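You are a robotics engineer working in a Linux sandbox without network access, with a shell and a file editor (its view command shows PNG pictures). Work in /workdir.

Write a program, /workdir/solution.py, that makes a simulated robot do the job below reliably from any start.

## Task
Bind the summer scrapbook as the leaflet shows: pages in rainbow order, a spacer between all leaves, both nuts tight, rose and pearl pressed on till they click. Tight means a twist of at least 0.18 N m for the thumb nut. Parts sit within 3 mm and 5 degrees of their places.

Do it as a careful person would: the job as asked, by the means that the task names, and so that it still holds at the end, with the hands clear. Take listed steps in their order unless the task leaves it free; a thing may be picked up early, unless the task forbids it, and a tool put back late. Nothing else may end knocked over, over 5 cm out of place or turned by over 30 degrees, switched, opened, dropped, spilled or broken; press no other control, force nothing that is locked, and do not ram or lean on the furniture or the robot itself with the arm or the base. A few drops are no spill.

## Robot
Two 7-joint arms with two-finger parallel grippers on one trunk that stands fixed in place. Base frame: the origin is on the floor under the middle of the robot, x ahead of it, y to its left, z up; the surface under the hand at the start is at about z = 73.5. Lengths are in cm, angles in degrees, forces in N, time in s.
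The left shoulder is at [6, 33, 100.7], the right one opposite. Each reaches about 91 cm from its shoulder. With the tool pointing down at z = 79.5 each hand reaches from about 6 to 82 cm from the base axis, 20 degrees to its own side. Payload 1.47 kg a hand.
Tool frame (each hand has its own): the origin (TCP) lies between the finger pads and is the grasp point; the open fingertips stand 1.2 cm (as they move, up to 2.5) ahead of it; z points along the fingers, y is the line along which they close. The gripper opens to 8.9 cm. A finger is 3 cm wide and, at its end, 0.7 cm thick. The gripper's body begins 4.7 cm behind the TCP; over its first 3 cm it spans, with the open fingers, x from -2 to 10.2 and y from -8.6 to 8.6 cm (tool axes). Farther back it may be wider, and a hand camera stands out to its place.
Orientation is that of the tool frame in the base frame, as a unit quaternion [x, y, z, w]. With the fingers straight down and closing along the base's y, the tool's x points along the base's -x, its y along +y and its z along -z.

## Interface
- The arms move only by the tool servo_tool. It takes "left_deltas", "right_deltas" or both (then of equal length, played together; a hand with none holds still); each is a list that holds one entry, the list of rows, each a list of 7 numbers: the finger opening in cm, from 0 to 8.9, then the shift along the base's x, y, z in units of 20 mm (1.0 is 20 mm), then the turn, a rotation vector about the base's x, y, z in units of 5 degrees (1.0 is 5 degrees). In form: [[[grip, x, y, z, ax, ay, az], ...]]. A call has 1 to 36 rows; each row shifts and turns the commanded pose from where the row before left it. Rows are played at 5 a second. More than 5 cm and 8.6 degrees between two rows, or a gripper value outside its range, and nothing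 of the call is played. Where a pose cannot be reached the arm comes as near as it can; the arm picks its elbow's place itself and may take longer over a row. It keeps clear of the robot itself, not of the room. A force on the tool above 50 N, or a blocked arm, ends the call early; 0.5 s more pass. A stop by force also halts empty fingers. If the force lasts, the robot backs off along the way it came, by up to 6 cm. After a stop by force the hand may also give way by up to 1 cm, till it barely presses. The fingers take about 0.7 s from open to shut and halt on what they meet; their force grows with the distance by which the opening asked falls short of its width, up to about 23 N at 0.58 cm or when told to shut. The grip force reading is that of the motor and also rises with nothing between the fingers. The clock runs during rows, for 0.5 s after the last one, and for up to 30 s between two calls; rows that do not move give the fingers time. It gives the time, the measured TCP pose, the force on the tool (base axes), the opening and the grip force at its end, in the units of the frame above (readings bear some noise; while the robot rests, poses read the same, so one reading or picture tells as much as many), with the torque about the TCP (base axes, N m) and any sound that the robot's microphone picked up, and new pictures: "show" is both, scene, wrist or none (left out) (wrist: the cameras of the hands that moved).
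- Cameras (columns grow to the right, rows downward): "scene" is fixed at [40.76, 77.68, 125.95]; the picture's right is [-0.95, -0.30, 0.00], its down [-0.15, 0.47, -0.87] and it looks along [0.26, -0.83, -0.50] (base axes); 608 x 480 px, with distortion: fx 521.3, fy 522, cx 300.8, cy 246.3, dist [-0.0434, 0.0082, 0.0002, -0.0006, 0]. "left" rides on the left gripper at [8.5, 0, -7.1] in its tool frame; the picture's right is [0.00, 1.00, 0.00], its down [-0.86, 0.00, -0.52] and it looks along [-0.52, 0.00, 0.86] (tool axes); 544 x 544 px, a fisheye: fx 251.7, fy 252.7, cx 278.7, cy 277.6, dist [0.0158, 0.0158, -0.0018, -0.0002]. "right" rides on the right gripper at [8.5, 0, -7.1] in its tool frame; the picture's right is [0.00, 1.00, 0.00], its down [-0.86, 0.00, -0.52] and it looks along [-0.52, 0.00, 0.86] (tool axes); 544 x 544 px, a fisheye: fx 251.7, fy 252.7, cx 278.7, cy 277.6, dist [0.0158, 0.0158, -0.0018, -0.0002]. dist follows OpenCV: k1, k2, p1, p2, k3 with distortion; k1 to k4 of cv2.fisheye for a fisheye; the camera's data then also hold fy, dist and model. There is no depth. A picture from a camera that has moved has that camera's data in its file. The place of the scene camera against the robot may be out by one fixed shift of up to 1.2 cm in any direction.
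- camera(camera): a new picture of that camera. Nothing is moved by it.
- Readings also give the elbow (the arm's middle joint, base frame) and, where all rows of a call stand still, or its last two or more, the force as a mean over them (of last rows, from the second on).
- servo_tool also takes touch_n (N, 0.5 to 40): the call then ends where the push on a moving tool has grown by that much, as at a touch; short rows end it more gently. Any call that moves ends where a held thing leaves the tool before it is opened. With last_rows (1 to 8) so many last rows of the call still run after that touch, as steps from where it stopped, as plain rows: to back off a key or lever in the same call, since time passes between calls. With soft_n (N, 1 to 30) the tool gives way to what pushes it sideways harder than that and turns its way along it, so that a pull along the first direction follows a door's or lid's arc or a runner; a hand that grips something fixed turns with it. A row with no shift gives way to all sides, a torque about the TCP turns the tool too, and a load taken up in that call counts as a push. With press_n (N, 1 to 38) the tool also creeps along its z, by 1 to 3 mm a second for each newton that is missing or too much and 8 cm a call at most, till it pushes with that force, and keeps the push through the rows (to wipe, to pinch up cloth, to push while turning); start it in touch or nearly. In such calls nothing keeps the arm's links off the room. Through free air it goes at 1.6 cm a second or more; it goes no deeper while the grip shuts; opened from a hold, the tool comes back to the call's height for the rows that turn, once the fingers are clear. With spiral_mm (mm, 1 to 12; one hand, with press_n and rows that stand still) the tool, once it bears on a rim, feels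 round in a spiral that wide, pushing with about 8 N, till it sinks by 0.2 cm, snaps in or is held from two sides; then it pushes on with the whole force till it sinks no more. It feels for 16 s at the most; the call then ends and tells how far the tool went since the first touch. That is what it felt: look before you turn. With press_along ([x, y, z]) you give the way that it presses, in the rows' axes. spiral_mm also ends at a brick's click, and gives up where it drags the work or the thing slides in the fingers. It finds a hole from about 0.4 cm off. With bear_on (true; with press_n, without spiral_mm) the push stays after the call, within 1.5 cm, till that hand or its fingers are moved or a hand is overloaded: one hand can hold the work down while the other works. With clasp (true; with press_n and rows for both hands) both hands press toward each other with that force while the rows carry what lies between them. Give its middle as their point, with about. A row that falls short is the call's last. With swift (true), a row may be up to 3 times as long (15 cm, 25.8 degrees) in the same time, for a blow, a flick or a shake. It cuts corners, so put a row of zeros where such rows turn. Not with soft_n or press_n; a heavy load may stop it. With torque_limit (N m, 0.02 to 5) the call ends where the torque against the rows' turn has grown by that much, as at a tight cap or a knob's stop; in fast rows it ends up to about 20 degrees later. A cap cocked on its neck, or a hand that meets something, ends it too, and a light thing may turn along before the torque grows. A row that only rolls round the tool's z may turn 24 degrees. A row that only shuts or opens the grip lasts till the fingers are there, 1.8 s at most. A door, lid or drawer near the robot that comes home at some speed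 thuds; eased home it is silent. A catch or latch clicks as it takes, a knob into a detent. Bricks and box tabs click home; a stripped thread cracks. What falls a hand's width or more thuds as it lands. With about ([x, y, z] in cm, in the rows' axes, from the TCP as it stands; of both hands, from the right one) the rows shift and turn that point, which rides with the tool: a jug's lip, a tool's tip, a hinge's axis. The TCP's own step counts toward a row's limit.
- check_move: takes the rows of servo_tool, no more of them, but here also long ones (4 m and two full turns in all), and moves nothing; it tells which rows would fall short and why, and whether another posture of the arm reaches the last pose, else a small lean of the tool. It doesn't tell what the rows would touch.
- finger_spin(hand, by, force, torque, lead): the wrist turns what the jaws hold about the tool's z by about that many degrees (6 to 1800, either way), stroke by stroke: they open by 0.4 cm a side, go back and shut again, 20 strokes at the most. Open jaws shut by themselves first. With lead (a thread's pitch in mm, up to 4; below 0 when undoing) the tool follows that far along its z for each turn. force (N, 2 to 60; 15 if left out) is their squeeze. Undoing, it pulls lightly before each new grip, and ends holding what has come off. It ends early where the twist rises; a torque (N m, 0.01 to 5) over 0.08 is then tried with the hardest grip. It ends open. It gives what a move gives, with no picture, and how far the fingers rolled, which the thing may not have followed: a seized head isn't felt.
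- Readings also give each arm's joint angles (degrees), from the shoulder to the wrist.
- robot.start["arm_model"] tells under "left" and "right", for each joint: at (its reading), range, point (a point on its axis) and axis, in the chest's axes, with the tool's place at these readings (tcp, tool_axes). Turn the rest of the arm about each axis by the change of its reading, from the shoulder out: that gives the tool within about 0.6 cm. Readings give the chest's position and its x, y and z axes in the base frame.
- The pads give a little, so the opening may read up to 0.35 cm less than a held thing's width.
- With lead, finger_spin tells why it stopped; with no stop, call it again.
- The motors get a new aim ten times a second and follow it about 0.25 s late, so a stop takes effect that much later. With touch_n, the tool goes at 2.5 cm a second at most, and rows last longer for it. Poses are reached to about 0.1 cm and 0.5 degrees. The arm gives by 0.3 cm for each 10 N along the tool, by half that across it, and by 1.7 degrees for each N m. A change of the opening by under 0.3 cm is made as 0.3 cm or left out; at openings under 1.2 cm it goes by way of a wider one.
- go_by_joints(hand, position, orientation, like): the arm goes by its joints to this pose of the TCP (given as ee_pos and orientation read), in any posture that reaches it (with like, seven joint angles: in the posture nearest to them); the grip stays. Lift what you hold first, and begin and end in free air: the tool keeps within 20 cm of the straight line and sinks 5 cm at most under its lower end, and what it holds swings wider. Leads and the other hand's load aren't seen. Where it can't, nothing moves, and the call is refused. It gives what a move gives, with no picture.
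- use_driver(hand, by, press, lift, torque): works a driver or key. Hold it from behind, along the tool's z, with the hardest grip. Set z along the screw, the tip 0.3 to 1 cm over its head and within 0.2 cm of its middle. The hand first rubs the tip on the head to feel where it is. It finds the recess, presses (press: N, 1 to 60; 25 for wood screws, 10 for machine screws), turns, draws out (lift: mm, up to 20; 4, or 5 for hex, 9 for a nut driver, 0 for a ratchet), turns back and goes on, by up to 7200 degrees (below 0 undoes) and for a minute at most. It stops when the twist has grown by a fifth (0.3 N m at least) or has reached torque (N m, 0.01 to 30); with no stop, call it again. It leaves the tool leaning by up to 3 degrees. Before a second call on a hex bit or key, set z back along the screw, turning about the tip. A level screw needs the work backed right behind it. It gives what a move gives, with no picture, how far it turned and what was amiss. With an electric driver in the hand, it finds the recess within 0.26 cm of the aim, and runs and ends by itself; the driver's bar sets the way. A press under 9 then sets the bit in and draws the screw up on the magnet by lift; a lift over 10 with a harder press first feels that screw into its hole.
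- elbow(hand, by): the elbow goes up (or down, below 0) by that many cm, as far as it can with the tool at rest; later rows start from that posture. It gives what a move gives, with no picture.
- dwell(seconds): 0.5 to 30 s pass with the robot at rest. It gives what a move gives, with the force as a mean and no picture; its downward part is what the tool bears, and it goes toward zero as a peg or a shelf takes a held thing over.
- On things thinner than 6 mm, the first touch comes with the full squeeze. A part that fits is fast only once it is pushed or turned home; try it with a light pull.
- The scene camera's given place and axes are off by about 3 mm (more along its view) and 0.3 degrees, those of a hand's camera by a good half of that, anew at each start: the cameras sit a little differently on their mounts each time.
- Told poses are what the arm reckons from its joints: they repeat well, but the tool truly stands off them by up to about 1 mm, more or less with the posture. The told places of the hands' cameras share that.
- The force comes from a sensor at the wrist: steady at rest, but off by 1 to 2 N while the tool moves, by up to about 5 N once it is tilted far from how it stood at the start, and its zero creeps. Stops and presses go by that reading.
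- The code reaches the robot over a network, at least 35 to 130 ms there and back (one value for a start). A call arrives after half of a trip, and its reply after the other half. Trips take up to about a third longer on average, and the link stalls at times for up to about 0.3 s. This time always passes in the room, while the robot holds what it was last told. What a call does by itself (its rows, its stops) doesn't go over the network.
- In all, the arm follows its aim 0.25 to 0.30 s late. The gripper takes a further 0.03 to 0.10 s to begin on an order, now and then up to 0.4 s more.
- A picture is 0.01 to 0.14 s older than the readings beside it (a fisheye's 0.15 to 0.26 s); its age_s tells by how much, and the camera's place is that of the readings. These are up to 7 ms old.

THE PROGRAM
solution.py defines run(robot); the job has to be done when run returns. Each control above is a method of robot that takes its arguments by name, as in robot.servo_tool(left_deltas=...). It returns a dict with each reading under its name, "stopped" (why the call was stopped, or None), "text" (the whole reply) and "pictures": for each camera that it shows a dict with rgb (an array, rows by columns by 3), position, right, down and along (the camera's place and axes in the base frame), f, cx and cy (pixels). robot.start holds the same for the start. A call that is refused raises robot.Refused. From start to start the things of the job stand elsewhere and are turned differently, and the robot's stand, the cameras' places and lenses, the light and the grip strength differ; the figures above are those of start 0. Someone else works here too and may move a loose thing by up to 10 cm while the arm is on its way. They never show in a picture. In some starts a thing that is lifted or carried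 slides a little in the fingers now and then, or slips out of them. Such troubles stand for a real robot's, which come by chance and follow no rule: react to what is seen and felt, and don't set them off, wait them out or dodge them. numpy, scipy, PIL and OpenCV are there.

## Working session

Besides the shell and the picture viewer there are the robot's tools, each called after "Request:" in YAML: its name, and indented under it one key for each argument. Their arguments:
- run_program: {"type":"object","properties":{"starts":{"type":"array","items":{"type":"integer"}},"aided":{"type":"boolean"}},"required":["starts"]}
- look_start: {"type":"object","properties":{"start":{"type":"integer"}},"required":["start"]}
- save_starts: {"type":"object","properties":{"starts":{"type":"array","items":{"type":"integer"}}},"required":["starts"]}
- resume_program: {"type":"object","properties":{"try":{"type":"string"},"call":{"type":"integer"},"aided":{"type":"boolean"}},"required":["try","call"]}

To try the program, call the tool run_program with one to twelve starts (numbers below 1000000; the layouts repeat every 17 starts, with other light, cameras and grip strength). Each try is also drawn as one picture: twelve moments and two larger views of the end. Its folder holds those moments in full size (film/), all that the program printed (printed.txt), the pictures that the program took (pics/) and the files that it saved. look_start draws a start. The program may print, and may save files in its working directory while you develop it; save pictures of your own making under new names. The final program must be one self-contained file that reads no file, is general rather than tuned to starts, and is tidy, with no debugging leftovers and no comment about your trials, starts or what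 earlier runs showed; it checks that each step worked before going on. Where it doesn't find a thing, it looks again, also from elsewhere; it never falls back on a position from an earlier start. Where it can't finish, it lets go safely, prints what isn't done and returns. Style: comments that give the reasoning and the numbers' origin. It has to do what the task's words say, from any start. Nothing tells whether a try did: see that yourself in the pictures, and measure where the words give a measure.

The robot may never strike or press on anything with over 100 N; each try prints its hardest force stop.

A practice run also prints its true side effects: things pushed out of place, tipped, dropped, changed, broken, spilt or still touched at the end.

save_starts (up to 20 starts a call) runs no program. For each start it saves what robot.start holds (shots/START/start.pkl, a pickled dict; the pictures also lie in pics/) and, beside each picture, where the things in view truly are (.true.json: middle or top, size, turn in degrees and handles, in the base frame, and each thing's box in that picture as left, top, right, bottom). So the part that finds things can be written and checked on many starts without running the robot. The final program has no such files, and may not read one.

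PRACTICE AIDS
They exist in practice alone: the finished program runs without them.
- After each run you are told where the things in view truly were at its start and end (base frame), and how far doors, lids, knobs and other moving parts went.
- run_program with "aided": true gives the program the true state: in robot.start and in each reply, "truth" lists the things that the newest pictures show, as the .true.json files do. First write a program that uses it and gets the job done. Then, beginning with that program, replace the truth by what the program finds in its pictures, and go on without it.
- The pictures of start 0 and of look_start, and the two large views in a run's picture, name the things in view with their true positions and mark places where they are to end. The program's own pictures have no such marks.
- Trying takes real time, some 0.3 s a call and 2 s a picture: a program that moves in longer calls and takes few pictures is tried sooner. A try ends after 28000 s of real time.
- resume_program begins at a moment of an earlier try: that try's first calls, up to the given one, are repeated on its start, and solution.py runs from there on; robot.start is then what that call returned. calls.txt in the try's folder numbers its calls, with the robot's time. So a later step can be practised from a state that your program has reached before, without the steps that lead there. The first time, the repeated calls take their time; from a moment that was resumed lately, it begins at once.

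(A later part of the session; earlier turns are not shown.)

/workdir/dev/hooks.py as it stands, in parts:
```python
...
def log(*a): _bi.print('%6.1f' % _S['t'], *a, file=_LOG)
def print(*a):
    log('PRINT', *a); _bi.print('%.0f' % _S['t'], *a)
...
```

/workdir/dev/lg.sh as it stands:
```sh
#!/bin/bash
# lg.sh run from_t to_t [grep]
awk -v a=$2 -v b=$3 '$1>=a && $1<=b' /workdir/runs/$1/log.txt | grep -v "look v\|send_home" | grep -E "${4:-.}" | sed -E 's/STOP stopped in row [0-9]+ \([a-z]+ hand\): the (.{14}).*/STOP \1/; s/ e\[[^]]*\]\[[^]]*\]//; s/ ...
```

Request:
run_program:
  starts: [34,35,37,39,44,45,48,50]

```text
start 34: the program ran to its end; ended at 1292 s after 672 calls; force stops 0; side effects: none; picture: runs/025_start34/film.png
truly, at the start (base frame, cm): spacer strip middle [67.5, 34.1, 75.5], turned -90.0 degrees; scrapbook page middle [53.5, 28.6, 75.7], turned -90.0 degrees; spacer strip middle [67.5, 30.5, 75.5], turned -90.0 degrees; scrapbook page middle [53.5, -20.4, 75.7], turned -90.0 degrees; spacer strip middle [67.5, 26.9, 75.5], turned -90.0 degrees; scrapbook page middle [53.5, 12.6, 75.7], turned -90.0 degrees; spacer strip middle [67.5, 23.3, 75.5], turned -90.0 degrees; scrapbook page middle [53.5, -36.4, 75.7], turned -90.0 degrees; spacer strip middle [67.5, -33.9, 75.5], turned -90.0 degrees; scrapbook page middle [53.0, -3.9, 75.7], turned -90.0 degrees; spacer strip middle [67.5, -37.5, 75.5], turned -90.0 degrees; scrapbook page middle [66.3, 12.6, 75.7], turned -90.0 degrees; spacer strip middle [67.5, -41.1, 75.5], turned -90.0 degrees; scrapbook front cover middle [71.4, -19.0, 75.8], turned 1.0 degrees; binding bar middle [67.5, -30.3, 75.4], turned -90.0 degrees; thumb nut middle [76.5, 26.5, 75.1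], turned -90.0 degrees
truly, at the end (base frame, cm): spacer strip middle [66.4, 2.1, 75.1], turned -90.0 degrees; scrapbook page middle [66.4, -3.9, 75.8], turned -90.0 degrees; spacer strip middle [66.4, 2.1, 75.9], turned -90.0 degrees; scrapbook page middle [66.4, -3.9, 76.6], turned -90.0 degrees; spacer strip middle [66.4, 2.1, 76.7], turned -90.0 degrees; scrapbook page middle [66.4, -3.8, 77.4], turned -90.0 degrees; spacer strip middle [66.4, 2.1, 77.4], turned -90.0 degrees; scrapbook page middle [66.4, -3.8, 78.2], turned -90.0 degrees; spacer strip middle [66.4, 2.0, 78.2], turned -90.0 degrees; scrapbook page middle [66.4, -3.8, 79.0], turned -90.0 degrees; spacer strip middle [66.4, 2.0, 79.0], turned -90.0 degrees; scrapbook page middle [66.4, -3.8, 79.9], turned -90.0 degrees; spacer strip middle [66.4, 2.1, 79.7], turned -90.0 degrees; scrapbook front cover middle [66.3, -3.4, 80.9], turned -90.0 degrees; binding bar middle [66.3, 2.1, 80.6], turned -90.0 degrees; thumb nut middle [69.4, 2.1, 81.5], turned -66.0 degrees

start 35: the program ran to its end; ended at 1479 s after 788 calls; force stops 0; side effects: none; picture: runs/025_start35/film.png
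truly, at the start (base frame, cm): spacer strip middle [67.5, 39.1, 75.5], turned -90.0 degrees; scrapbook page middle [53.5, 33.6, 75.7], turned -90.0 degrees; spacer strip middle [67.5, 35.5, 75.5], turned -90.0 degrees; scrapbook page middle [53.5, -15.4, 75.7], turned -90.0 degrees; spacer strip middle [67.5, 31.9, 75.5], turned -90.0 degrees; scrapbook page middle [53.5, 17.6, 75.7], turned -90.0 degrees; spacer strip middle [67.5, 28.3, 75.5], turned -90.0 degrees; scrapbook page middle [53.5, -31.4, 75.7], turned -90.0 degrees; spacer strip middle [67.5, -28.9, 75.5], turned -90.0 degrees; scrapbook page middle [53.0, 1.1, 75.7], turned -90.0 degrees; spacer strip middle [67.5, -32.5, 75.5], turned -90.0 degrees; scrapbook page middle [66.3, 17.6, 75.7], turned -90.0 degrees; spacer strip middle [67.5, -36.1, 75.5], turned -90.0 degrees; scrapbook front cover middle [66.3, -15.0, 75.9], turned -90.0 degrees; binding bar middle [67.5, -25.3, 75.4], turned -90.0 degrees; thumb nut middle [75.2, 33.0, 75.1], turned 68.0 degrees
truly, at the end (base frame, cm): spacer strip middle [66.3, 7.0, 75.1], turned -90.0 degrees; scrapbook page middle [66.3, 1.1, 75.8], turned -90.0 degrees; spacer strip middle [66.4, 7.0, 75.9], turned -90.0 degrees; scrapbook page middle [66.4, 1.1, 76.6], turned -90.0 degrees; spacer strip middle [66.4, 7.0, 76.6], turned -90.0 degrees; scrapbook page middle [66.3, 1.1, 77.4], turned -90.0 degrees; spacer strip middle [66.3, 7.0, 77.4], turned -90.0 degrees; scrapbook page middle [66.4, 1.1, 78.2], turned -90.0 degrees; spacer strip middle [66.4, 7.0, 78.2], turned -90.0 degrees; scrapbook page middle [66.4, 1.1, 79.0], turned -90.0 degrees; spacer strip middle [66.3, 7.0, 79.0], turned -90.0 degrees; scrapbook page middle [66.3, 1.2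, 79.9], turned -90.0 degrees; spacer strip middle [66.3, 7.0, 79.7], turned -90.0 degrees; scrapbook front cover middle [66.3, 1.6, 80.9], turned -90.0 degrees; binding bar middle [66.3, 7.1, 80.6], turned -90.0 degrees; thumb nut middle [69.4, 7.0, 81.5], turned 41.0 degrees
1423 the pearl has moved

start 37: the program ran to its end; ended at 1404 s after 724 calls; force stops 0; side effects: none; picture: runs/025_start37/film.png
truly, at the start (base frame, cm): spacer strip middle [67.5, 29.1, 75.5], turned -90.0 degrees; scrapbook page middle [53.5, 23.6, 75.7], turned -90.0 degrees; spacer strip middle [67.5, 25.5, 75.5], turned -90.0 degrees; scrapbook page middle [53.5, -25.4, 75.7], turned -90.0 degrees; spacer strip middle [67.5, 21.9, 75.5], turned -90.0 degrees; scrapbook page middle [53.5, 7.6, 75.7], turned -90.0 degrees; spacer strip middle [67.5, 18.3, 75.5], turned -90.0 degrees; scrapbook page middle [53.5, -41.4, 75.7], turned -90.0 degrees; spacer strip middle [67.5, -38.9, 75.5], turned -90.0 degrees; scrapbook page middle [53.0, -8.9, 75.7], turned -90.0 degrees; spacer strip middle [67.5, -42.5, 75.5], turned -90.0 degrees; scrapbook page middle [66.3, 7.6, 75.7], turned -90.0 degrees; spacer strip middle [67.5, -46.1, 75.5], turned -90.0 degrees; scrapbook front cover middle [66.3, -25.0, 75.9], turned -90.0 degrees; binding bar middle [67.5, -35.3, 75.4], turned -90.0 degrees; thumb nut middle [76.5, 21.5, 75.1], turned -90.0 degrees
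truly, at the end (base frame, cm): spacer strip middle [66.4, -2.9, 75.1], turned -90.0 degrees; scrapbook page middle [66.4, -8.8, 75.8], turned -90.0 degrees; spacer strip middle [66.3, -2.9, 75.9], turned -90.0 degrees; scrapbook page middle [66.4, -8.8, 76.6], turned -90.0 degrees; spacer strip middle [66.4, -2.9, 76.7], turned -90.0 degrees; scrapbook page middle [66.4, -8.8, 77.4], turned -90.0 degrees; spacer strip middle [66.4, -2.9, 77.4], turned -90.0 degrees; scrapbook page middle [66.4, -8.8, 78.2], turned -90.0 degrees; spacer strip middle [66.4, -3.0, 78.2], turned -90.0 degrees; scrapbook page middle [66.4, -8.8, 79.0], turned -90.0 degrees; spacer strip middle [66.4, -3.0, 79.0], turned -90.0 degrees; scrapbook page middle [66.4, -8.8, 79.9], turned -90.0 degrees; spacer strip middle [66.4, -3.0, 79.7], turned -90.0 degrees; scrapbook front cover middle [66.3, -8.4, 80.9], turned -90.0 degrees; binding bar middle [66.3, -2.9, 80.6], turned -90.0 degrees; thumb nut middle [69.4, -2.9, 81.5], turned -111.0 degrees
1299 the pearl may have leaned on the mat's edge and was stood upright
1330 the pearl has moved

start 39: the program ran to its end; ended at 1498 s after 744 calls; force stops 0; side effects: none; picture: runs/025_start39/film.png
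truly, at the start (base frame, cm): spacer strip middle [67.5, 29.1, 75.5], turned -90.0 degrees; scrapbook page middle [53.5, 23.6, 75.7], turned -90.0 degrees; spacer strip middle [67.5, 25.5, 75.5], turned -90.0 degrees; scrapbook page middle [53.5, -25.4, 75.7], turned -90.0 degrees; spacer strip middle [67.5, 21.9, 75.5], turned -90.0 degrees; scrapbook page middle [53.5, 7.6, 75.7], turned -90.0 degrees; spacer strip middle [67.5, 18.3, 75.5], turned -90.0 degrees; scrapbook page middle [53.5, -41.4, 75.7], turned -90.0 degrees; spacer strip middle [67.5, -38.9, 75.5], turned -90.0 degrees; scrapbook page middle [53.0, -8.9, 75.7], turned -90.0 degrees; spacer strip middle [67.5, -42.5, 75.5], turned -90.0 degrees; scrapbook page middle [66.3, 7.6, 75.7], turned -90.0 degrees; spacer strip middle [67.5, -46.1, 75.5], turned -90.0 degrees; scrapbook front cover middle [69.7, -26.1, 75.9], turned 161.0 degrees; binding bar middle [67.5, -35.3, 75.4], turned -90.0 degrees; thumb nut middle [75.5, 20.5, 75.1], turned -22.0 degrees
truly, at the end (base frame, cm): spacer strip middle [66.3, -2.9, 75.1], turned -91.0 degrees; scrapbook page middle [66.3, -8.8, 75.8], turned -91.0 degrees; spacer strip middle [66.3, -2.9, 75.9], turned -91.0 degrees; scrapbook page middle [66.3, -8.8, 76.6], turned -90.0 degrees; spacer strip middle [66.3, -2.9, 76.6], turned -90.0 degrees; scrapbook page middle [66.3, -8.8, 77.4], turned -90.0 degrees; spacer strip middle [66.3, -2.9, 77.4], turned -90.0 degrees; scrapbook page middle [66.3, -8.8, 78.2], turned -90.0 degrees; spacer strip middle [66.3, -3.0, 78.2], turned -90.0 degrees; scrapbook page middle [66.3, -8.8, 79.0], turned -90.0 degrees; spacer strip middle [66.3, -3.0, 79.0], turned -90.0 degrees; scrapbook page middle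 [66.3, -8.8, 79.9], turned -90.0 degrees; spacer strip middle [66.3, -3.0, 79.7], turned -90.0 degrees; scrapbook front cover middle [66.3, -8.4, 80.9], turned -90.0 degrees; binding bar middle [66.3, -2.9, 80.6], turned -90.0 degrees; thumb nut middle [69.3, -2.9, 81.5], turned -101.0 degrees
415 the right hand was stopped: stopped in row 7 (right hand): the held thing left the tool; the commanded pose is now the measured one
1301 the fingers do not get down beside the pearl
1339 the fingers do not get down beside the pearl
1359 the fingers do not get down beside the pearl
1398 the fingers do not get down beside the pearl
1414 the pearl has moved
1433 the fingers do not get down beside the pearl
1472 the fingers do not get down beside the pearl
1492 the fingers do not get down beside the pearl
1492 Not done: the pearl could not be put in its place

start 44: the program ran to its end; ended at 875 s after 495 calls; force stops 0; side effects: none; picture: runs/025_start44/film.png
truly, at the start (base frame, cm): spacer strip middle [72.5, 29.1, 75.5], turned -90.0 degrees; scrapbook page middle [58.5, 23.6, 75.7], turned -90.0 degrees; spacer strip middle [72.5, 25.5, 75.5], turned -90.0 degrees; scrapbook page middle [58.5, -25.4, 75.7], turned -90.0 degrees; spacer strip middle [72.5, 21.9, 75.5], turned -90.0 degrees; scrapbook page middle [58.5, 7.6, 75.7], turned -90.0 degrees; spacer strip middle [72.5, 18.3, 75.5], turned -90.0 degrees; scrapbook page middle [58.5, -41.4, 75.7], turned -90.0 degrees; spacer strip middle [72.5, -38.9, 75.5], turned -90.0 degrees; scrapbook page middle [58.0, -8.9, 75.7], turned -90.0 degrees; spacer strip middle [72.5, -42.5, 75.5], turned -90.0 degrees; scrapbook page middle [71.3, 7.6, 75.7], turned -90.0 degrees; spacer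 strip middle [72.5, -46.1, 75.5], turned -90.0 degrees; scrapbook front cover middle [71.3, -25.0, 75.9], turned -90.0 degrees; binding bar middle [72.5, -35.3, 75.4], turned -90.0 degrees; thumb nut middle [83.4, 20.9, 75.1], turned 59.0 degrees
truly, at the end (base frame, cm): spacer strip middle [71.4, -3.1, 75.1], turned -90.0 degrees; scrapbook page middle [71.4, -9.0, 75.8], turned -90.0 degrees; spacer strip middle [71.4, -3.1, 75.9], turned -90.0 degrees; scrapbook page middle [71.4, -9.0, 76.6], turned -90.0 degrees; spacer strip middle [71.4, -3.1, 76.7], turned -90.0 degrees; scrapbook page middle [71.4, -9.0, 77.4], turned -90.0 degrees; spacer strip middle [71.4, -3.1, 77.5], turned -90.0 degrees; scrapbook page middle [71.4, -8.9, 78.2], turned -90.0 degrees; spacer strip middle [71.4, -3.0, 78.2], turned -90.0 degrees; scrapbook page middle [71.4, -8.9, 78.9], turned -90.0 degrees; spacer strip middle [71.4, -3.0, 79.0], turned -90.0 degrees; scrapbook page middle [71.4, -8.9, 79.7], turned -90.0 degrees; spacer strip middle [71.4, -3.0, 79.8], turned -90.0 degrees; scrapbook front cover middle [71.4, -8.5, 80.8], turned -90.0 degrees; binding bar middle [71.4, -3.0, 80.7], turned -90.0 degrees; thumb nut middle [67.7, 2.3, 75.7], turned -57.0 degrees
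715 the left hand was stopped: stopped in row 11 (left hand): the held thing left the tool; the commanded pose is now the measured one
770 the thumb nut is not where it was seen
791 the thumb nut is not where it was seen
806 the thumb nut has moved
809 the thumb nut is not where it was seen
833 the thumb nut has moved
842 the thumb nut is not where it was seen
866 the thumb nut has moved
870 the thumb nut is not where it was seen
870 Not done: the thumb nut could not be put in its place

start 45: the program ran to its end; ended at 1265 s after 612 calls; force stops 0; side effects: none; picture: runs/025_start45/film.png
truly, at the start (base frame, cm): spacer strip middle [67.5, 24.1, 75.5], turned -90.0 degrees; scrapbook page middle [53.5, 18.6, 75.7], turned -90.0 degrees; spacer strip middle [67.5, 20.5, 75.5], turned -90.0 degrees; scrapbook page middle [53.5, -30.4, 75.7], turned -90.0 degrees; spacer strip middle [67.5, 16.9, 75.5], turned -90.0 degrees; scrapbook page middle [53.5, 2.6, 75.7], turned -90.0 degrees; spacer strip middle [67.5, 13.3, 75.5], turned -90.0 degrees; scrapbook page middle [53.5, -46.4, 75.7], turned -90.0 degrees; spacer strip middle [67.5, -43.9, 75.5], turned -90.0 degrees; scrapbook page middle [53.0, -13.9, 75.7], turned -90.0 degrees; spacer strip middle [67.5, -47.5, 75.5], turned -90.0 degrees; scrapbook page middle [66.3, 2.6, 75.7], turned -90.0 degrees; spacer strip middle [67.5, -51.1, 75.5], turned -90.0 degrees; scrapbook front cover middle [66.3, -30.0, 75.9], turned -90.0 degrees; binding bar middle [67.5, -40.3, 75.4], turned -90.0 degrees; thumb nut middle [76.5, 16.5, 75.1], turned -90.0 degrees
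truly, at the end (base frame, cm): spacer strip middle [66.2, -8.1, 75.1], turned -90.0 degrees; scrapbook page middle [66.3, -14.0, 75.8], turned -90.0 degrees; spacer strip middle [66.2, -8.1, 75.9], turned -90.0 degrees; scrapbook page middle [66.2, -14.0, 76.6], turned -90.0 degrees; spacer strip middle [66.3, -8.1, 76.7], turned -90.0 degrees; scrapbook page middle [66.3, -14.0, 77.4], turned -90.0 degrees; spacer strip middle [66.2, -8.1, 77.5], turned -90.0 degrees; scrapbook page middle [66.2, -14.0, 78.2], turned -90.0 degrees; spacer strip middle [66.3, -8.1, 78.3], turned -90.0 degrees; scrapbook page middle [60.3, -11.5, 78.8], turned -96.0 degrees; spacer strip middle [67.5, -47.5, 75.5], turned -90.0 degrees; scrapbook page middle [66.3, 2.6, 75.7], turned -90.0 degrees; spacer strip middle [67.5, -51.1, 75.5], turned -90.0 degrees; scrapbook front cover middle [66.3, -30.0, 75.9], turned -90.0 degrees; binding bar middle [67.5, -40.3, 75.4], turned -90.0 degrees; thumb nut middle [76.5, 16.5, 75.1], turned -90.0 degrees
159 the right hand was stopped: stopped in row 7 (right hand): the held thing left the tool; the commanded pose is now the measured one
643 the right hand was stopped: stopped in row 6 (right hand): the held thing left the tool; the commanded pose is now the measured one
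725 no blue page is to be seen
815 no blue page is to be seen
903 no blue page is to be seen
990 no blue page is to be seen
1077 no blue page is to be seen
1165 no blue page is to be seen
1250 no blue page is to be seen
1261 Not done: the blue page could not be put in its place

start 48: the program ran to its end; ended at 1413 s after 708 calls; force stops 0; side effects: none; picture: runs/025_start48/film.png
truly, at the start (base frame, cm): spacer strip middle [67.5, 29.1, 75.5], turned -90.0 degrees; scrapbook page middle [53.5, 23.6, 75.7], turned -90.0 degrees; spacer strip middle [67.5, 25.5, 75.5], turned -90.0 degrees; scrapbook page middle [53.5, -25.4, 75.7], turned -90.0 degrees; spacer strip middle [67.5, 21.9, 75.5], turned -90.0 degrees; scrapbook page middle [53.5, 7.6, 75.7], turned -90.0 degrees; spacer strip middle [67.5, 18.3, 75.5], turned -90.0 degrees; scrapbook page middle [53.5, -41.4, 75.7], turned -90.0 degrees; spacer strip middle [67.5, -38.9, 75.5], turned -90.0 degrees; scrapbook page middle [53.0, -8.9, 75.7], turned -90.0 degrees; spacer strip middle [67.5, -42.5, 75.5], turned -90.0 degrees; scrapbook page middle [66.3, 7.6, 75.7], turned -90.0 degrees; spacer strip middle [67.5, -46.1, 75.5], turned -90.0 degrees; scrapbook front cover middle [66.3, -25.0, 75.9], turned -90.0 degrees; binding bar middle [67.5, -35.3, 75.4], turned -90.0 degrees; thumb nut middle [76.5, 21.5, 75.1], turned -90.0 degrees
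truly, at the end (base frame, cm): scrapbook page middle [66.3, -8.9, 75.8], turned -90.0 degrees; scrapbook page middle [66.4, -8.8, 76.6], turned -89.0 degrees; scrapbook page middle [66.2, -8.9, 77.4], turned -90.0 degrees; scrapbook page middle [66.3, -8.9, 78.2], turned -90.0 degrees; scrapbook page middle [66.3, -8.9, 79.0], turned -90.0 degrees; scrapbook page middle [66.3, -8.8, 79.9], turned -90.0 degrees; scrapbook front cover middle [66.2, -8.4, 80.9], turned -90.0 degrees; binding bar middle [66.2, -2.9, 80.6], turned -90.0 degrees; thumb nut middle [69.2, -2.9, 81.5], turned 140.0 degrees; thumb nut middle [63.2, -2.9, 81.5], turned -132.0 degrees; rose stud middle [80.3, -33.0, 74.7], turned -58.0 degrees; pearl stud middle [77.0, -28.1, 75.1], turned -49.0 degrees; blue shorts middle [64.7, 53.4, 76.7], its own corners (two of the hem, then the upper outer ends) [[60.2, 54.8, 73.6], [61.5, 42.1, 73.6], [72.4, 41.7, 74.1], [74.8, 54.7, 73.8]], the middle of its top edge [67.3, 45.7, 73.6], 19% lying open
320 the right hand was stopped: stopped in row 4 (right hand): the held thing left the tool; the commanded pose is now the measured one
635 the right hand was stopped: stopped in row 12 (right hand): the held thing left the tool; the commanded pose is now the measured one
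1302 the rose has moved
1317 the rose has moved
1332 the rose has moved
1346 the rose has moved
1361 the rose has moved
1376 the rose has moved
1391 the rose has moved
1406 the rose has moved
1406 Not done: the rose could not be put in its place

start 50: the program ran to its end; ended at 1397 s after 726 calls; force stops 0; side effects: none; picture: runs/025_start50/film.png
truly, at the start (base frame, cm): spacer strip middle [72.5, 29.1, 75.5], turned -90.0 degrees; scrapbook page middle [58.5, 23.6, 75.7], turned -90.0 degrees; spacer strip middle [72.5, 25.5, 75.5], turned -90.0 degrees; scrapbook page middle [58.5, -25.4, 75.7], turned -90.0 degrees; spacer strip middle [72.5, 21.9, 75.5], turned -90.0 degrees; scrapbook page middle [58.5, 7.6, 75.7], turned -90.0 degrees; spacer strip middle [72.5, 18.3, 75.5], turned -90.0 degrees; scrapbook page middle [58.5, -41.4, 75.7], turned -90.0 degrees; spacer strip middle [72.5, -38.9, 75.5], turned -90.0 degrees; scrapbook page middle [58.0, -8.9, 75.7], turned -90.0 degrees; spacer strip middle [72.5, -42.5, 75.5], turned -90.0 degrees; scrapbook page middle [71.3, 7.6, 75.7], turned -90.0 degrees; spacer strip middle [72.5, -46.1, 75.5], turned -90.0 degrees; scrapbook front cover middle [71.3, -25.0, 75.9], turned -90.0 degrees; binding bar middle [72.5, -35.3, 75.4], turned -90.0 degrees; thumb nut middle [81.5, 21.5, 75.1], turned -90.0 degrees
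truly, at the end (base frame, cm): scrapbook page middle [71.4, -8.9, 75.8], turned -90.0 degrees; scrapbook page middle [71.4, -8.9, 76.6], turned -90.0 degrees; scrapbook page middle [71.3, -8.8, 77.4], turned -90.0 degrees; scrapbook page middle [71.3, -8.8, 78.2], turned -90.0 degrees; scrapbook page middle [71.3, -8.8, 79.0], turned -90.0 degrees; scrapbook page middle [71.3, -8.8, 79.9], turned -90.0 degrees; scrapbook front cover middle [71.3, -8.4, 80.9], turned -90.0 degrees; binding bar middle [71.3, -2.9, 80.6], turned -90.0 degrees; thumb nut middle [74.4, -2.9, 81.5], turned -160.0 degrees; thumb nut middle [68.4, -2.9, 81.5], turned -164.0 degrees; rose stud middle [68.5, -7.9, 81.4], turned 119.0 degrees; pearl stud middle [68.5, -12.3, 81.6], turned 117.0 degrees; blue shorts middle [69.7, 53.4, 76.7], its own corners (two of the hem, then the upper outer ends) [[65.2, 54.8, 73.6], [66.5, 42.1, 73.6], [77.4, 41.7, 74.1], [79.8, 54.7, 73.8]], the middle of its top edge [72.3, 45.7, 73.6], 19% lying open
614 the right hand was stopped: stopped in row 5 (right hand): the held thing left the tool; the commanded pose is now the measured one
```

View /workdir/runs/025_start34/film.png

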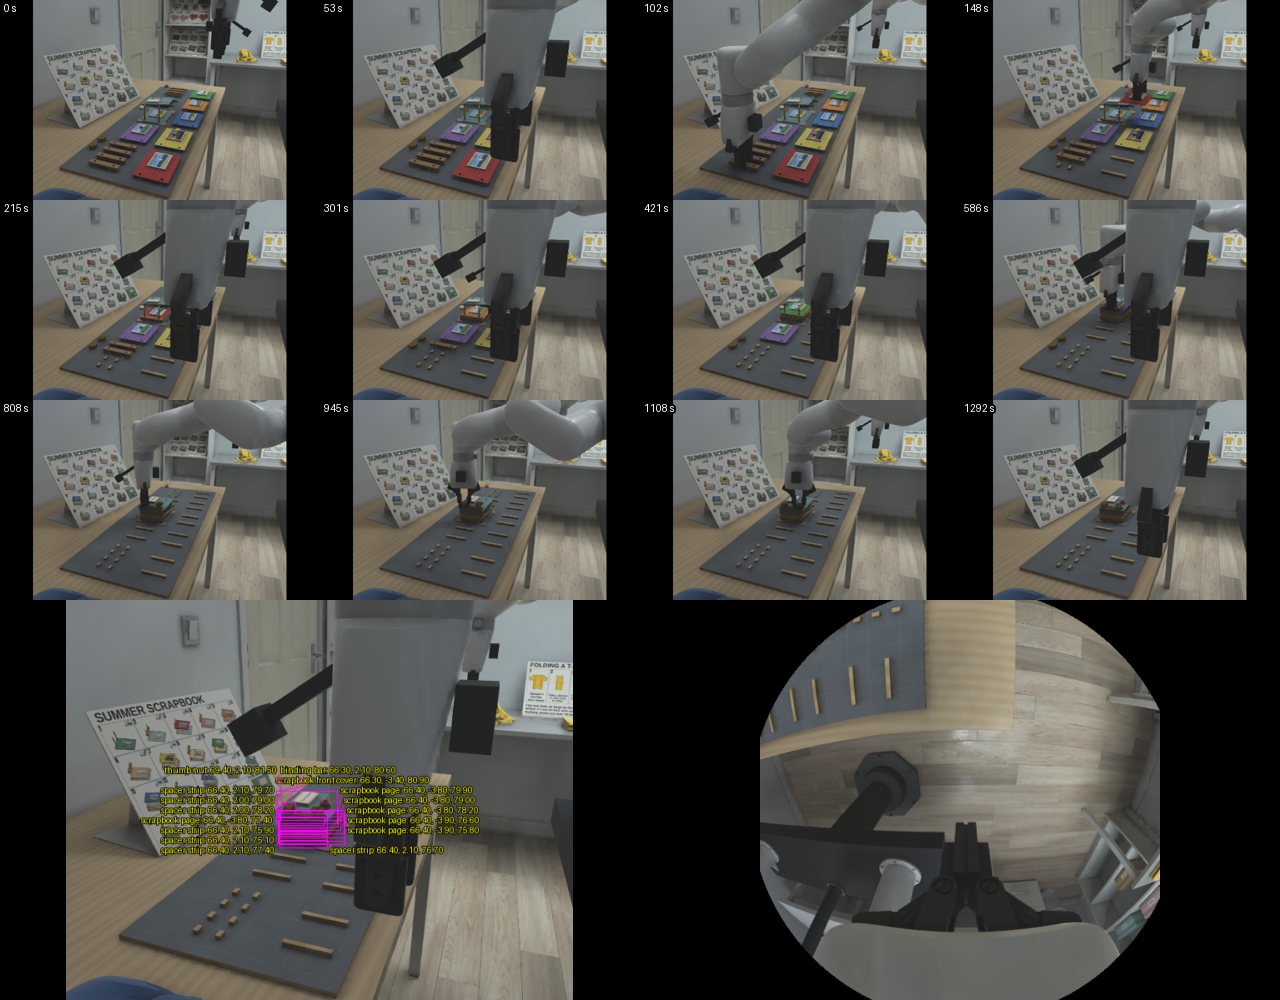

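```bash
cd /workdir/runs && ls 025_start34 | grep -v "^v\|^state" && cat 025_start34/printed.txt | cut -c1-300 | head; for r in 025_*; do echo $r touches $(grep -c TOUCH $r/log.txt) snaps $(grep -c "'snap'" $r/log.txt) heard $(grep -o "'heard': '[a-z ,]*'" $r/log.txt | sort | uniq -c | tr '\n' ' '); done; for r in 025_*; do grep -B1 "STOP.*left the tool" $r/log.txt | grep "#" | sed -E "s/^/${r:9} /; s/ e\[[^]]*\]\[[^]]*\]//; s/ +/ /g; s/STOP stopped in (row [0-9]+).*/\1/" | cut -c1-170; done
```

```text
calls.txt
film
film.png
log.txt
pics
printed.txt
sightings.pkl
solution.py
025_start34 touches 7 snaps 2 heard 2 'heard': 'snap'
025_start35 touches 42 snaps 2 heard 2 'heard': 'snap'
025_start37 touches 9 snaps 2 heard 2 'heard': 'snap'
025_start39 touches 12 snaps 1 heard 1 'heard': 'snap'
025_start44 touches 11 snaps 0 heard 1 'heard': 'thud'
025_start45 touches 18 snaps 0 heard
025_start48 touches 7 snaps 0 heard
025_start50 touches 16 snaps 2 heard 2 'heard': 'snap'
39 414.9 #214 R move<thread [66.19 -9.93 84.76] rv[-0.3 0.2] yaw -0.5 F [0.3, -0.5, 0.2] Tz 0.0 gap 6.2 0.0 row 7
44 712.3 #394 L move<pick_up [82.64 20.89 86.77] rv[ 0.1 -17.9] yaw -0.1 F [0.2, 0.4, -0.3] Tz -0.02 gap 2.56 27.8 
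44 714.9 #395 L move<go_over [64.85 0.7 86.72] rv[ -8.9 -15.5] yaw -30.0 F [0.3, 0.6, 0.2] Tz -0.05 gap 1.76 0.1 row 11
45 158.8 #73 R move<thread [ 66.31 -14.94 84.85] rv[ 0.5 -0.2] yaw 0.3 F [0.0, -0.5, 0.1] Tz 0.01 gap 6.12 0.1 row 7
45 640.7 #339 R move<thread [ 66.26 -15. 83.24] rv[-0.3 0. ] yaw -0.3 F [0.1, 0.3, -0.4] Tz 0.01 gap 7.0 20.6 
45 642.6 #340 R move<go_over [ 58.03 -11.95 86.71] rv[-0.5 -0.3] yaw -0.5 F [0.1, 0.1, 0.0] Tz 0.02 gap 6.29 0.1 row 6
48 319.1 #164 R move<pick_up [53.55 6.66 86.81] rv[ 0.2 -0.3] yaw -0.1 F [0.3, 0.1, -0.3] Tz 0.0 gap 7.0 19.8 
48 320.4 #165 R move<go_over [55.69 -1.89 86.77] rv[ 0.2 -0.3] yaw -0.0 F [-0.7, 0.5, 0.4] Tz 0.0 gap 6.2 0.1 row 4
48 631.9 #339 R move<pick_up [ 67.54 -46.09 86.8 ] rv[0.1 0.1] yaw 0.0 F [0.0, 0.2, 0.1] Tz -0.01 gap 1.6 21.0 
48 635.0 #340 R move<go_over [ 59.06 -13.33 86.75] rv[-0. 0.1] yaw 0.1 F [-0.4, 0.6, 0.0] Tz -0.01 gap 0.75 0.0 row 12
50 612.8 #339 R move<pick_up [ 72.43 -46.11 86.82] rv[ 0.1 -3. ] yaw -0.2 F [0.0, 0.0, -0.1] Tz 0.02 gap 1.59 21.6 
50 614.1 #340 R move<go_over [ 69.23 -33.82 86.79] rv[-0. -3.1] yaw -0.1 F [-0.3, 0.8, 0.1] Tz 0.01 gap 0.78 0.1 row 5
```

```bash
cd /workdir/dev && for x in "39 414 430" "45 158 175" "48 320 375" "48 635 700" "50 614 660" "44 714 812"; do set -- $x; echo "--- $1"; W=165 ./lg.sh 025_start$1 $2 $3 "fit.*(seated|inspect|pick_up)|PRINT|=====|spot|TOUCH" | head -14; done
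```

```text
--- 39
 414.9 PRINT the right hand was stopped: stopped in row 7 (right hand): the held thing left the tool; the commanded pose is now the measured one
 419.4 fit100 green page find_seated<put_on [53] [66.24 -2.9 78.03] rv[0. 0.] yaw -0.0 d [-0.04 0.09 0.01] [0. 0. 0.4] sup 0.95 weak 0.93 vis 1.00 paint 0.91 0.04
 419.4 ===== 8 put_on spacer
 421.8 fit101 spacer recognise<inspect [54] [67.48 -38.84 75.85] rv[0.3 -0.6] yaw -0.1 d [0.01 0.12 0.44] [0.2 -0.2 -0.1] sup 1.00 weak 1.00 vis 1.00 paint 0.89 0.00
 427.2 fit102 spacer pick_up<put_on [55] [67.56 -38.86 75.93] rv[-0.1 -0.7] yaw -0.2 d [0.08 -0.02 0.08] [-0.1 -0.7 -0.1] sup 1.00 weak 1.00 vis 1.00 paint 0.82 0.00
 427.2 fit103 spacer pick_up<put_on [54, 55] [67.49 -38.85 75.84] rv[-0.2 -0.2] yaw -0.2 d [0.01 -0.01 -0.01] [-0.2 -0.2 -0.1] sup 1.00 weak 0.99 vis 1.00 paint 0.90
--- 45
 158.8 PRINT the right hand was stopped: stopped in row 7 (right hand): the held thing left the tool; the commanded pose is now the measured one
 163.1 fit22 red page find_seated<put_on [23] [66.2 -8.4 75.71] rv[-0.1 -0. ] yaw 0.7 d [-0.06 -0.4 0.04] [-0.1 -0. 0.4] sup 0.31 weak 0.20 vis 1.00 paint 0.59 0.51
--- 48
 320.4 PRINT the right hand was stopped: stopped in row 4 (right hand): the held thing left the tool; the commanded pose is now the measured one
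 324.5 fit69 yellow page find_seated<put_on [42] [66.3 -2.88 76.84] rv[0.2 0.1] yaw 0.5 d [0.08 0.05 -0.36] [0.2 0.1 0.3] sup 0.92 weak 0.88 vis 1.00 paint 0.00 0.02
 343.2 spot yellow page 43 ['[54.6 4.9 75.6] 0.85', '[54.6 4.9 75.6] 0.85', '[54.6 4.9 75.6] 0.85', '[55.5 5.2 77.4] 0.74', '[55.7 4.9 78.5] 0.50'] 4.2s
 343.2 spot yellow page 44 ['[54.5 6.5 75.4] 0.46', '[54.3 7. 74.9] 0.40', '[54.9 6.1 76.4] 0.67', '[55. 6.3 76.6] 0.68'] 4.3s
 343.2 spot yellow page 45 ['[54.8 1.2 76.1] 0.31', '[55. 1.5 76.4] 0.34', '[55.4 2.4 77.1] 0.59', '[55.7 2. 78.6] 0.44'] 4.2s
 362.6 fit70 yellow page recognise<inspect [47] [54.61 10.1 75.37] rv[-1.8 -0. ] yaw -0.1 d [-0.01 -0.1 -0.01] [0.6 0.2 -0.1] sup 1.00 weak 1.00 vis 1.00 paint 0.82 
 368.8 fit71 yellow page pick_up<put_on [48] [54.58 10.13 75.38] rv[-1.7 0.1] yaw -0.1 d [-0.03 0.03 0.01] [-1.7 0.1 -0. ] sup 1.00 weak 0.99 vis 0.80 paint 0.76 0.0
 368.8 fit72 yellow page pick_up<put_on [47, 48] [54.6 10.11 75.4 ] rv[-1.7 0.1] yaw -0.1 d [-0.01 0.01 0.03] [-1.7 0.1 0. ] sup 1.00 weak 0.99 vis 0.90 paint 0.82 0
--- 48
 635.0 PRINT the right hand was stopped: stopped in row 12 (right hand): the held thing left the tool; the commanded pose is now the measured one
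 639.3 fit164 spacer find_seated<put_on [84] [66.33 -2.85 80.28] rv[0. -0.] yaw 0.1 d [0.03 0.05 0.06] [0. -0. 0.] sup 0.64 weak 0.64 vis 1.00 paint 0.00 0.00
 658.4 spot spacer 87 ['[59.7 -18.3 74.7] 0.94', '[59.6 -18.3 74.4] 0.94'] 3.9s
 676.4 fit165 spacer recognise<inspect [89] [60.18 -18.47 76.11] rv[0.7 -13.1] yaw 0.3 d [0.62 -0.22 1.76] [-0.5 -5. -0.9] sup 1.00 weak 1.00 vis 1.00 paint 0.98 0.0
 681.9 fit166 spacer pick_up<put_on [90] [60.23 -18.43 76.28] rv[0.6 -14.7] yaw 0.3 d [0.04 0.04 0.17] [-0.1 -1.5 -0. ] sup 0.98 weak 0.98 vis 1.00 paint 0.87 0.00
 681.9 fit167 spacer pick_up<put_on [89, 90] [60.17 -18.45 76.17] rv[1.1 -14.1] yaw 0.3 d [-0.01 0.02 0.05] [0.4 -1. 0.2] sup 0.99 weak 0.99 vis 1.00 paint 0.98 0.00
--- 50
 614.1 PRINT the right hand was stopped: stopped in row 5 (right hand): the held thing left the tool; the commanded pose is now the measured one
 619.1 fit169 spacer find_seated<put_on [79] [71.34 -2.98 80.12] rv[-0. -0.] yaw -1.0 d [0.05 0.05 -0.01] [-0. -0. -1.4] sup 0.50 weak 0.50 vis 1.00 paint 0.00 0.00
 638.2 spot spacer 82 ['[70.7 -39.3 75.7] 0.94', '[70.7 -39.3 75.7] 0.94', '[70.7 -39.3 75.8] 0.94'] 3.8s
 638.2 spot spacer 83 ['[70.8 -39.2 75.7] 0.94', '[70.8 -39.1 75.7] 0.94', '[70.8 -39.2 75.7] 0.94', '[70.8 -39.2 75.8] 0.94'] 3.8s
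 655.2 fit170 spacer recognise<inspect [84] [70.76 -39.23 75.79] rv[0. -0.2] yaw -0.4 d [-0.01 -0.05 0.02] [-0.2 0.1 -0.1] sup 0.97 weak 0.95 vis 1.00 paint 0.94 0.0
--- 44
 714.9 PRINT the left hand was stopped: stopped in row 11 (left hand): the held thing left the tool; the commanded pose is now the measured one
 719.1 fit198 thumb nut find_seated<put_on [92] [74.32 -3.04 81.58] rv[0. -0.] yaw 0.0 d [-0.02 0.06 0.01] [-0. -0. -0.] sup 0.57 weak 0.15 vis 1.00 paint 0.51 0.08
 732.2 spot thumb nut 93 ['[81.7 16.7 74.8] 0.86', '[68. 2.4 74.9] 0.37', '[81.9 16.9 74.3] 0.86', '[68. 2.4 74.1] 0.37', '[81.4 16.3 75.7] 0.85', '[68.1 2.5 76.2] 0
 732.2 spot thumb nut 94 ['[81.7 16.4 74.8] 0.89', '[82. 16.1 74.3] 0.89', '[81.4 16.8 75.7] 0.88', '[80.9 17.3 77. ] 0.85'] 0.2s
 740.2 fit199 thumb nut recognise<inspect [97] [80.92 17.33 76.22] rv[0. 0.] yaw 0.0 d [0.07 -0. -0.1 ] [-0. 0. 0.] sup 0.28 weak 0.12 vis 1.00 paint 0.39 0.15
 740.2 spot thumb nut 97 ['[81.5 16.5 74.9] 0.70', '[81.5 16.5 74.8] 0.70'] 0.0s
 741.6 fit200 thumb nut recognise<inspect [98] [81.5 16.53 74.2 ] rv[0. 0.] yaw -0.0 d [-0.03 -0. -0.04] [0. 0. -0.] sup 1.00 weak 1.00 vis 1.00 paint 0.67 0.00
 747.0 fit201 thumb nut pick_up<put_on [99] [81.46 16.53 74.43] rv[-0. -0.] yaw -0.0 d [-0.05 -0. 0.03] [-0. -0. -0.] sup 0.99 weak 0.97 vis 1.00 paint 0.49 0.00
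 767.7 fit211 thumb nut find_seated<put_on [102] [74.34 -3.04 81.54] rv[0. -0.] yaw 0.1 d [-0.04 -0.02 -0.03] [0. -0. -0.] sup 0.91 weak 0.82 vis 1.00 paint 0.69 0.0
 767.7 ===== 16 put_on thumb nut
 769.9 fit212 thumb nut recognise<inspect [103] [82.15 15.9 73.57] rv[-0. -0.] yaw -0.0 d [0.19 -0.21 0.01] [0. 0. -0.] sup 0.26 weak 0.00 vis 1.00 paint 0.00 0.00
 769.9 PRINT the thumb nut is not where it was seen
 783.1 spot thumb nut 104 ['[68. 2.4 74.9] 0.39', '[68. 2.3 74.1] 0.40', '[68.1 2.5 76.4] 0.33'] 0.5s
 783.1 spot thumb nut 105 ['[67.7 6.8 80. ] 0.25'] 0.1s
```

```bash
cd /workdir/dev && W=170 ./lg.sh 025_start45 545 650 "fit|PRINT|=====|TOUCH" | grep -v remeasure | head -40; grep -h "look v" ../runs/025_start45/log.txt | awk '$1>640 && $1<700' | tr '\n' ';' | sed 's/ \+/ /g'
```

```text
 549.9 fit115 spacer pick_up<put_on [68] [67.58 -43.89 76. ] rv[0.2 -0.6] yaw -0.1 d [0.07 -0.06 0.15] [0.2 -0.6 -0.1] sup 1.00 weak 1.00 vis 1.00 paint 0.89 0.00
 549.9 fit116 spacer pick_up<put_on [67, 68] [67.5 -43.87 75.9 ] rv[-0.7 0. ] yaw -0.1 d [0. -0.03 0.04] [-0.7 0. -0.1] sup 1.00 weak 1.00 vis 1.00 paint 0.97 0.00
 559.1 fit121 posts sight_goal<thread [69] [66.23 -8.07 74.87] rv[0. 0.] yaw -0.1 d [-0. -0.03 0. ] [0. 0. -0.2] sup 0.89 weak 0.84 vis 1.00 
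 576.0 fit126 spacer find_seated<put_on [71] [66.22 -8.05 78.68] rv[0. 0.] yaw -0.5 d [-0.01 0.02 0.01] [-0. 0. -0.4] sup 0.98 weak 0.98 vis 1.00 paint 0.91 0.06
 576.0 ===== 9 put_on blue page
 580.5 fit127 blue page recognise<inspect [72] [52.99 -8.02 75.55] rv[-0.1 0.1] yaw -0.0 d [0. -0.02 -0.06] [0.3 0.1 -0. ] sup 1.00 weak 1.00 vis 1.00 paint 0.89 0.05
 586.3 fit128 blue page pick_up<put_on [73] [52.99 -8.01 75.57] rv[-0.1 0.1] yaw -0.1 d [0. 0.01 0.02] [-0.1 0.1 -0.1] sup 1.00 weak 1.00 vis 0.80 paint 0.80 0.01
 586.3 fit129 blue page pick_up<put_on [72, 73] [52.99 -8.02 75.57] rv[-0.1 0.1] yaw -0.0 d [-0. 0.01 0.02] [-0.1 0.1 -0. ] sup 1.00 weak 1.00 vis 0.90 paint 0.89 0.05
 593.8 fit134 posts sight_goal<thread [74] [66.32 -8.11 74.87] rv[0. 0.] yaw -0.2 d [0.09 -0.04 0. ] [0. 0. -0.1] sup 0.87 weak 0.80 vis 1.00 
 599.5 TOUCH blue page [0.01 0.07 3.3 0.37 -0.02 -0.09] 0.15
 606.1 TOUCH blue page [-0.01 -0.02 2.19 -0.21 0.09 -0.1 ] 0.075
 609.8 TOUCH blue page [0.02 -0.03 2.35 0.02 -0.13 0.59] 0.075
 613.6 TOUCH blue page [0.04 -0.05 2.43 0.14 0.21 0.13] 0.075
 617.7 TOUCH blue page [-0.07 -0.04 2.5 0.02 -0.14 0.25] 0.075
 622.2 TOUCH blue page [0.03 -0.03 2.53 0.37 -0.25 -0.67] 0.075
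 626.5 TOUCH blue page [-0.07 -0.05 2.37 0.02 -0.25 -0.32] 0.075
 631.2 TOUCH blue page [0.02 -0.05 2.17 0.14 0.09 -0.1 ] 0.075
 635.4 TOUCH blue page [-0.02 -0.05 2.19 0.25 -0.14 0.02] 0.075
 639.5 TOUCH blue page [-0.04 -0.07 2.2 0.02 0.21 0.13] 0.075
 642.6 PRINT the right hand was stopped: stopped in row 6 (right hand): the held thing left the tool; the commanded pose is now the measured one
 646.8 fit139 blue page find_seated<put_on [76] [66.08 -8.25 78.73] rv[-0.3 0.2] yaw -0.0 d [-0.24 -0.14 -0.14] [-0.3 0.2 0.2] sup 0.67 weak 0.61 vis 1.00 paint 0.08 0.11
 646.8 look v076 look_down<find_seated; 648.9 look v077 survey<lead; 656.2 look v078 survey<lead; 662.6 look v079 survey<lead; 664.9 look v080 survey<lead; 679.5 look v081 survey<lead; 686.6 look v082 survey<lead; 692.7 look v083 survey<lead; 695.0 look v084 survey<lead;
```

```bash
cd /workdir/dev && cat > tc.py <<'E'
import re,sys,glob
for d in sorted(glob.glob('/workdir/runs/'+sys.argv[1])):
    out=[];cur=None
    for l in open(d+'/log.txt'):
        if '=====' in l: cur=[l.split()[2],l.split()[4][:3],0,'']; out.append(cur)
        if ' feel<thread' in l and cur: cur[3]=l.split()[2]
        if 'TOUCH' in l: cur[2]+=1
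    print(d[-11:],' '.join('%s%s%s:%d'%(a,b,s,n) for a,b,n,s in out if n))
E
python tc.py '025_*'; W=190 ./lg.sh 025_start45 593 641 "feel|remeasure|TOUCH" | cut -d' ' -f1,3- | sed 's/remeasure<//; s/weak.*//' | head -32
```

```text
025_start34 1redL:2 5yelR:1 11vioL:1 15thuL:3
025_start35 2spaL:1 7greR:4 9bluL:2 12spaR:7 16thuL:28
025_start37 5yelR:1 9bluR:1 10spaR:2 16thuL:5
025_start39 0spaL:1 4spaL:2 10spaR:7 11vioR:1 13froR:1
025_start44 0spaL:1 2spaL:1 4spaL:2 7greR:1 10spaR:4 12spaR:2
025_start45 5yelR:1 6spaL:7 9bluR:10
025_start48 1redR:1 4spaL:1 5yelR:1 11vioR:1 13froR:3
025_start50 8spaR:10 11vioR:1 14binR:3 15thuL:2
 fit130 blue page sight_goal [74] [0.01 -6.86 1.92] rv[0.1 -0.2] yaw -0.2 d [0.04 0.04 -0.02] [0. -0.2 -0. ] sup 0.97 
 fit131 blue page sight_goal [74] [0.01 -6.86 1.91] rv[0.2 -0.4] yaw -0.2 d [0.05 0.04 -0.03] [0.1 -0.4 -0. ] sup 0.98 
 fit132 blue page sight_goal [74] [0.01 -6.86 1.91] rv[0.2 -0.3] yaw -0.2 d [0.05 0.04 -0.03] [0.1 -0.3 -0. ] sup 0.97 
 fit133 blue page sight_goal [74] [0.01 -6.86 1.91] rv[0.2 -0.4] yaw -0.2 d [0.05 0.04 -0.03] [0.1 -0.4 -0. ] sup 0.96 
 fit135 blue page thread [75] [0.01 -6.86 1.92] rv[0.1 -0.2] yaw -0.2 d [-0. -0. -0.] [0. 0. -0.] sup 0.95 
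 fit136 blue page thread [75] [-0.04 -6.91 1.94] rv[0.2 -0.3] yaw -0.2 d [-0.04 -0.04 0.02] [0. -0.1 0. ] sup 0.90 
 fit137 blue page thread [75] [-0.04 -6.91 1.94] rv[0.2 -0.3] yaw -0.2 d [-0.04 -0.04 0.02] [0. -0.1 0. ] sup 0.92 
 fit138 blue page thread [75] [-0.03 -6.91 1.94] rv[0.2 -0.3] yaw -0.2 d [-0.04 -0.04 0.02] [0. -0.1 0. ] sup 0.92 
 #311 R feel<thread [66.27 -14.91 84.06] rv[0.2 -0.2] yaw -0.5 F [-0.5, -0.1, -0.4] Tz 0.01 gap 7.0 20.7 STOP force on the t
 TOUCH blue page [0.01 0.07 3.3 0.37 -0.02 -0.09] 0.15
 #314 R feel<thread [66.25 -14.98 83.02] rv[-0.3 -0.1] yaw -0.5 F [-0.4, -0.1, 0.3] Tz 0.03 gap 7.0 20.1 STOP force on the t
 TOUCH blue page [-0.01 -0.02 2.19 -0.21 0.09 -0.1 ] 0.075
 #317 R feel<thread [66.35 -15. 83.15] rv[-0.1 -0.3] yaw 0.2 F [-1.1, 1.2, 0.0] Tz 0.02 gap 7.0 20.2 STOP force on the t
 TOUCH blue page [0.02 -0.03 2.35 0.02 -0.13 0.59] 0.075
 #320 R feel<thread [66.33 -15.02 83.21] rv[0. -0.] yaw -0.2 F [-0.2, 1.1, -0.6] Tz 0.02 gap 7.0 20.5 STOP force on the t
 TOUCH blue page [0.04 -0.05 2.43 0.14 0.21 0.13] 0.075
 #323 R feel<thread [66.22 -15.01 83.3 ] rv[-0.1 -0.3] yaw -0.1 F [0.0, 1.3, -0.5] Tz 0.01 gap 7.0 21.1 STOP force on the t
 TOUCH blue page [-0.07 -0.04 2.5 0.02 -0.14 0.25] 0.075
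 #326 R feel<thread [66.21 -15.01 83.29] rv[0.2 -0.5] yaw -1.0 F [0.3, 1.5, -0.7] Tz 0.03 gap 7.0 20.2 STOP force on the t
 TOUCH blue page [0.03 -0.03 2.53 0.37 -0.25 -0.67] 0.075
 #329 R feel<thread [66.15 -15.02 83.17] rv[-0.1 -0.5] yaw -0.7 F [0.8, 2.3, -0.4] Tz -0.01 gap 7.0 19.8 STOP force on the t
 TOUCH blue page [-0.07 -0.05 2.37 0.02 -0.25 -0.32] 0.075
 #332 R feel<thread [66.28 -15.02 82.95] rv[-0. -0.1] yaw -0.5 F [-0.1, 3.2, -0.1] Tz 0.1 gap 7.0 20.5 STOP force on the t
 TOUCH blue page [0.02 -0.05 2.17 0.14 0.09 -0.1 ] 0.075
 #335 R feel<thread [66.25 -15.03 82.96] rv[0.1 -0.3] yaw -0.3 F [0.4, 2.9, -0.1] Tz -0.03 gap 7.0 20.3 STOP force on the t
 TOUCH blue page [-0.02 -0.05 2.19 0.25 -0.14 0.02] 0.075
 #338 R feel<thread [66.25 -15.04 83. ] rv[-0.1 0. ] yaw -0.2 F [-0.3, 0.3, 0.9] Tz 0.05 gap 7.0 20.6 STOP force on the t
 TOUCH blue page [-0.04 -0.07 2.2 0.02 0.21 0.13] 0.075
```

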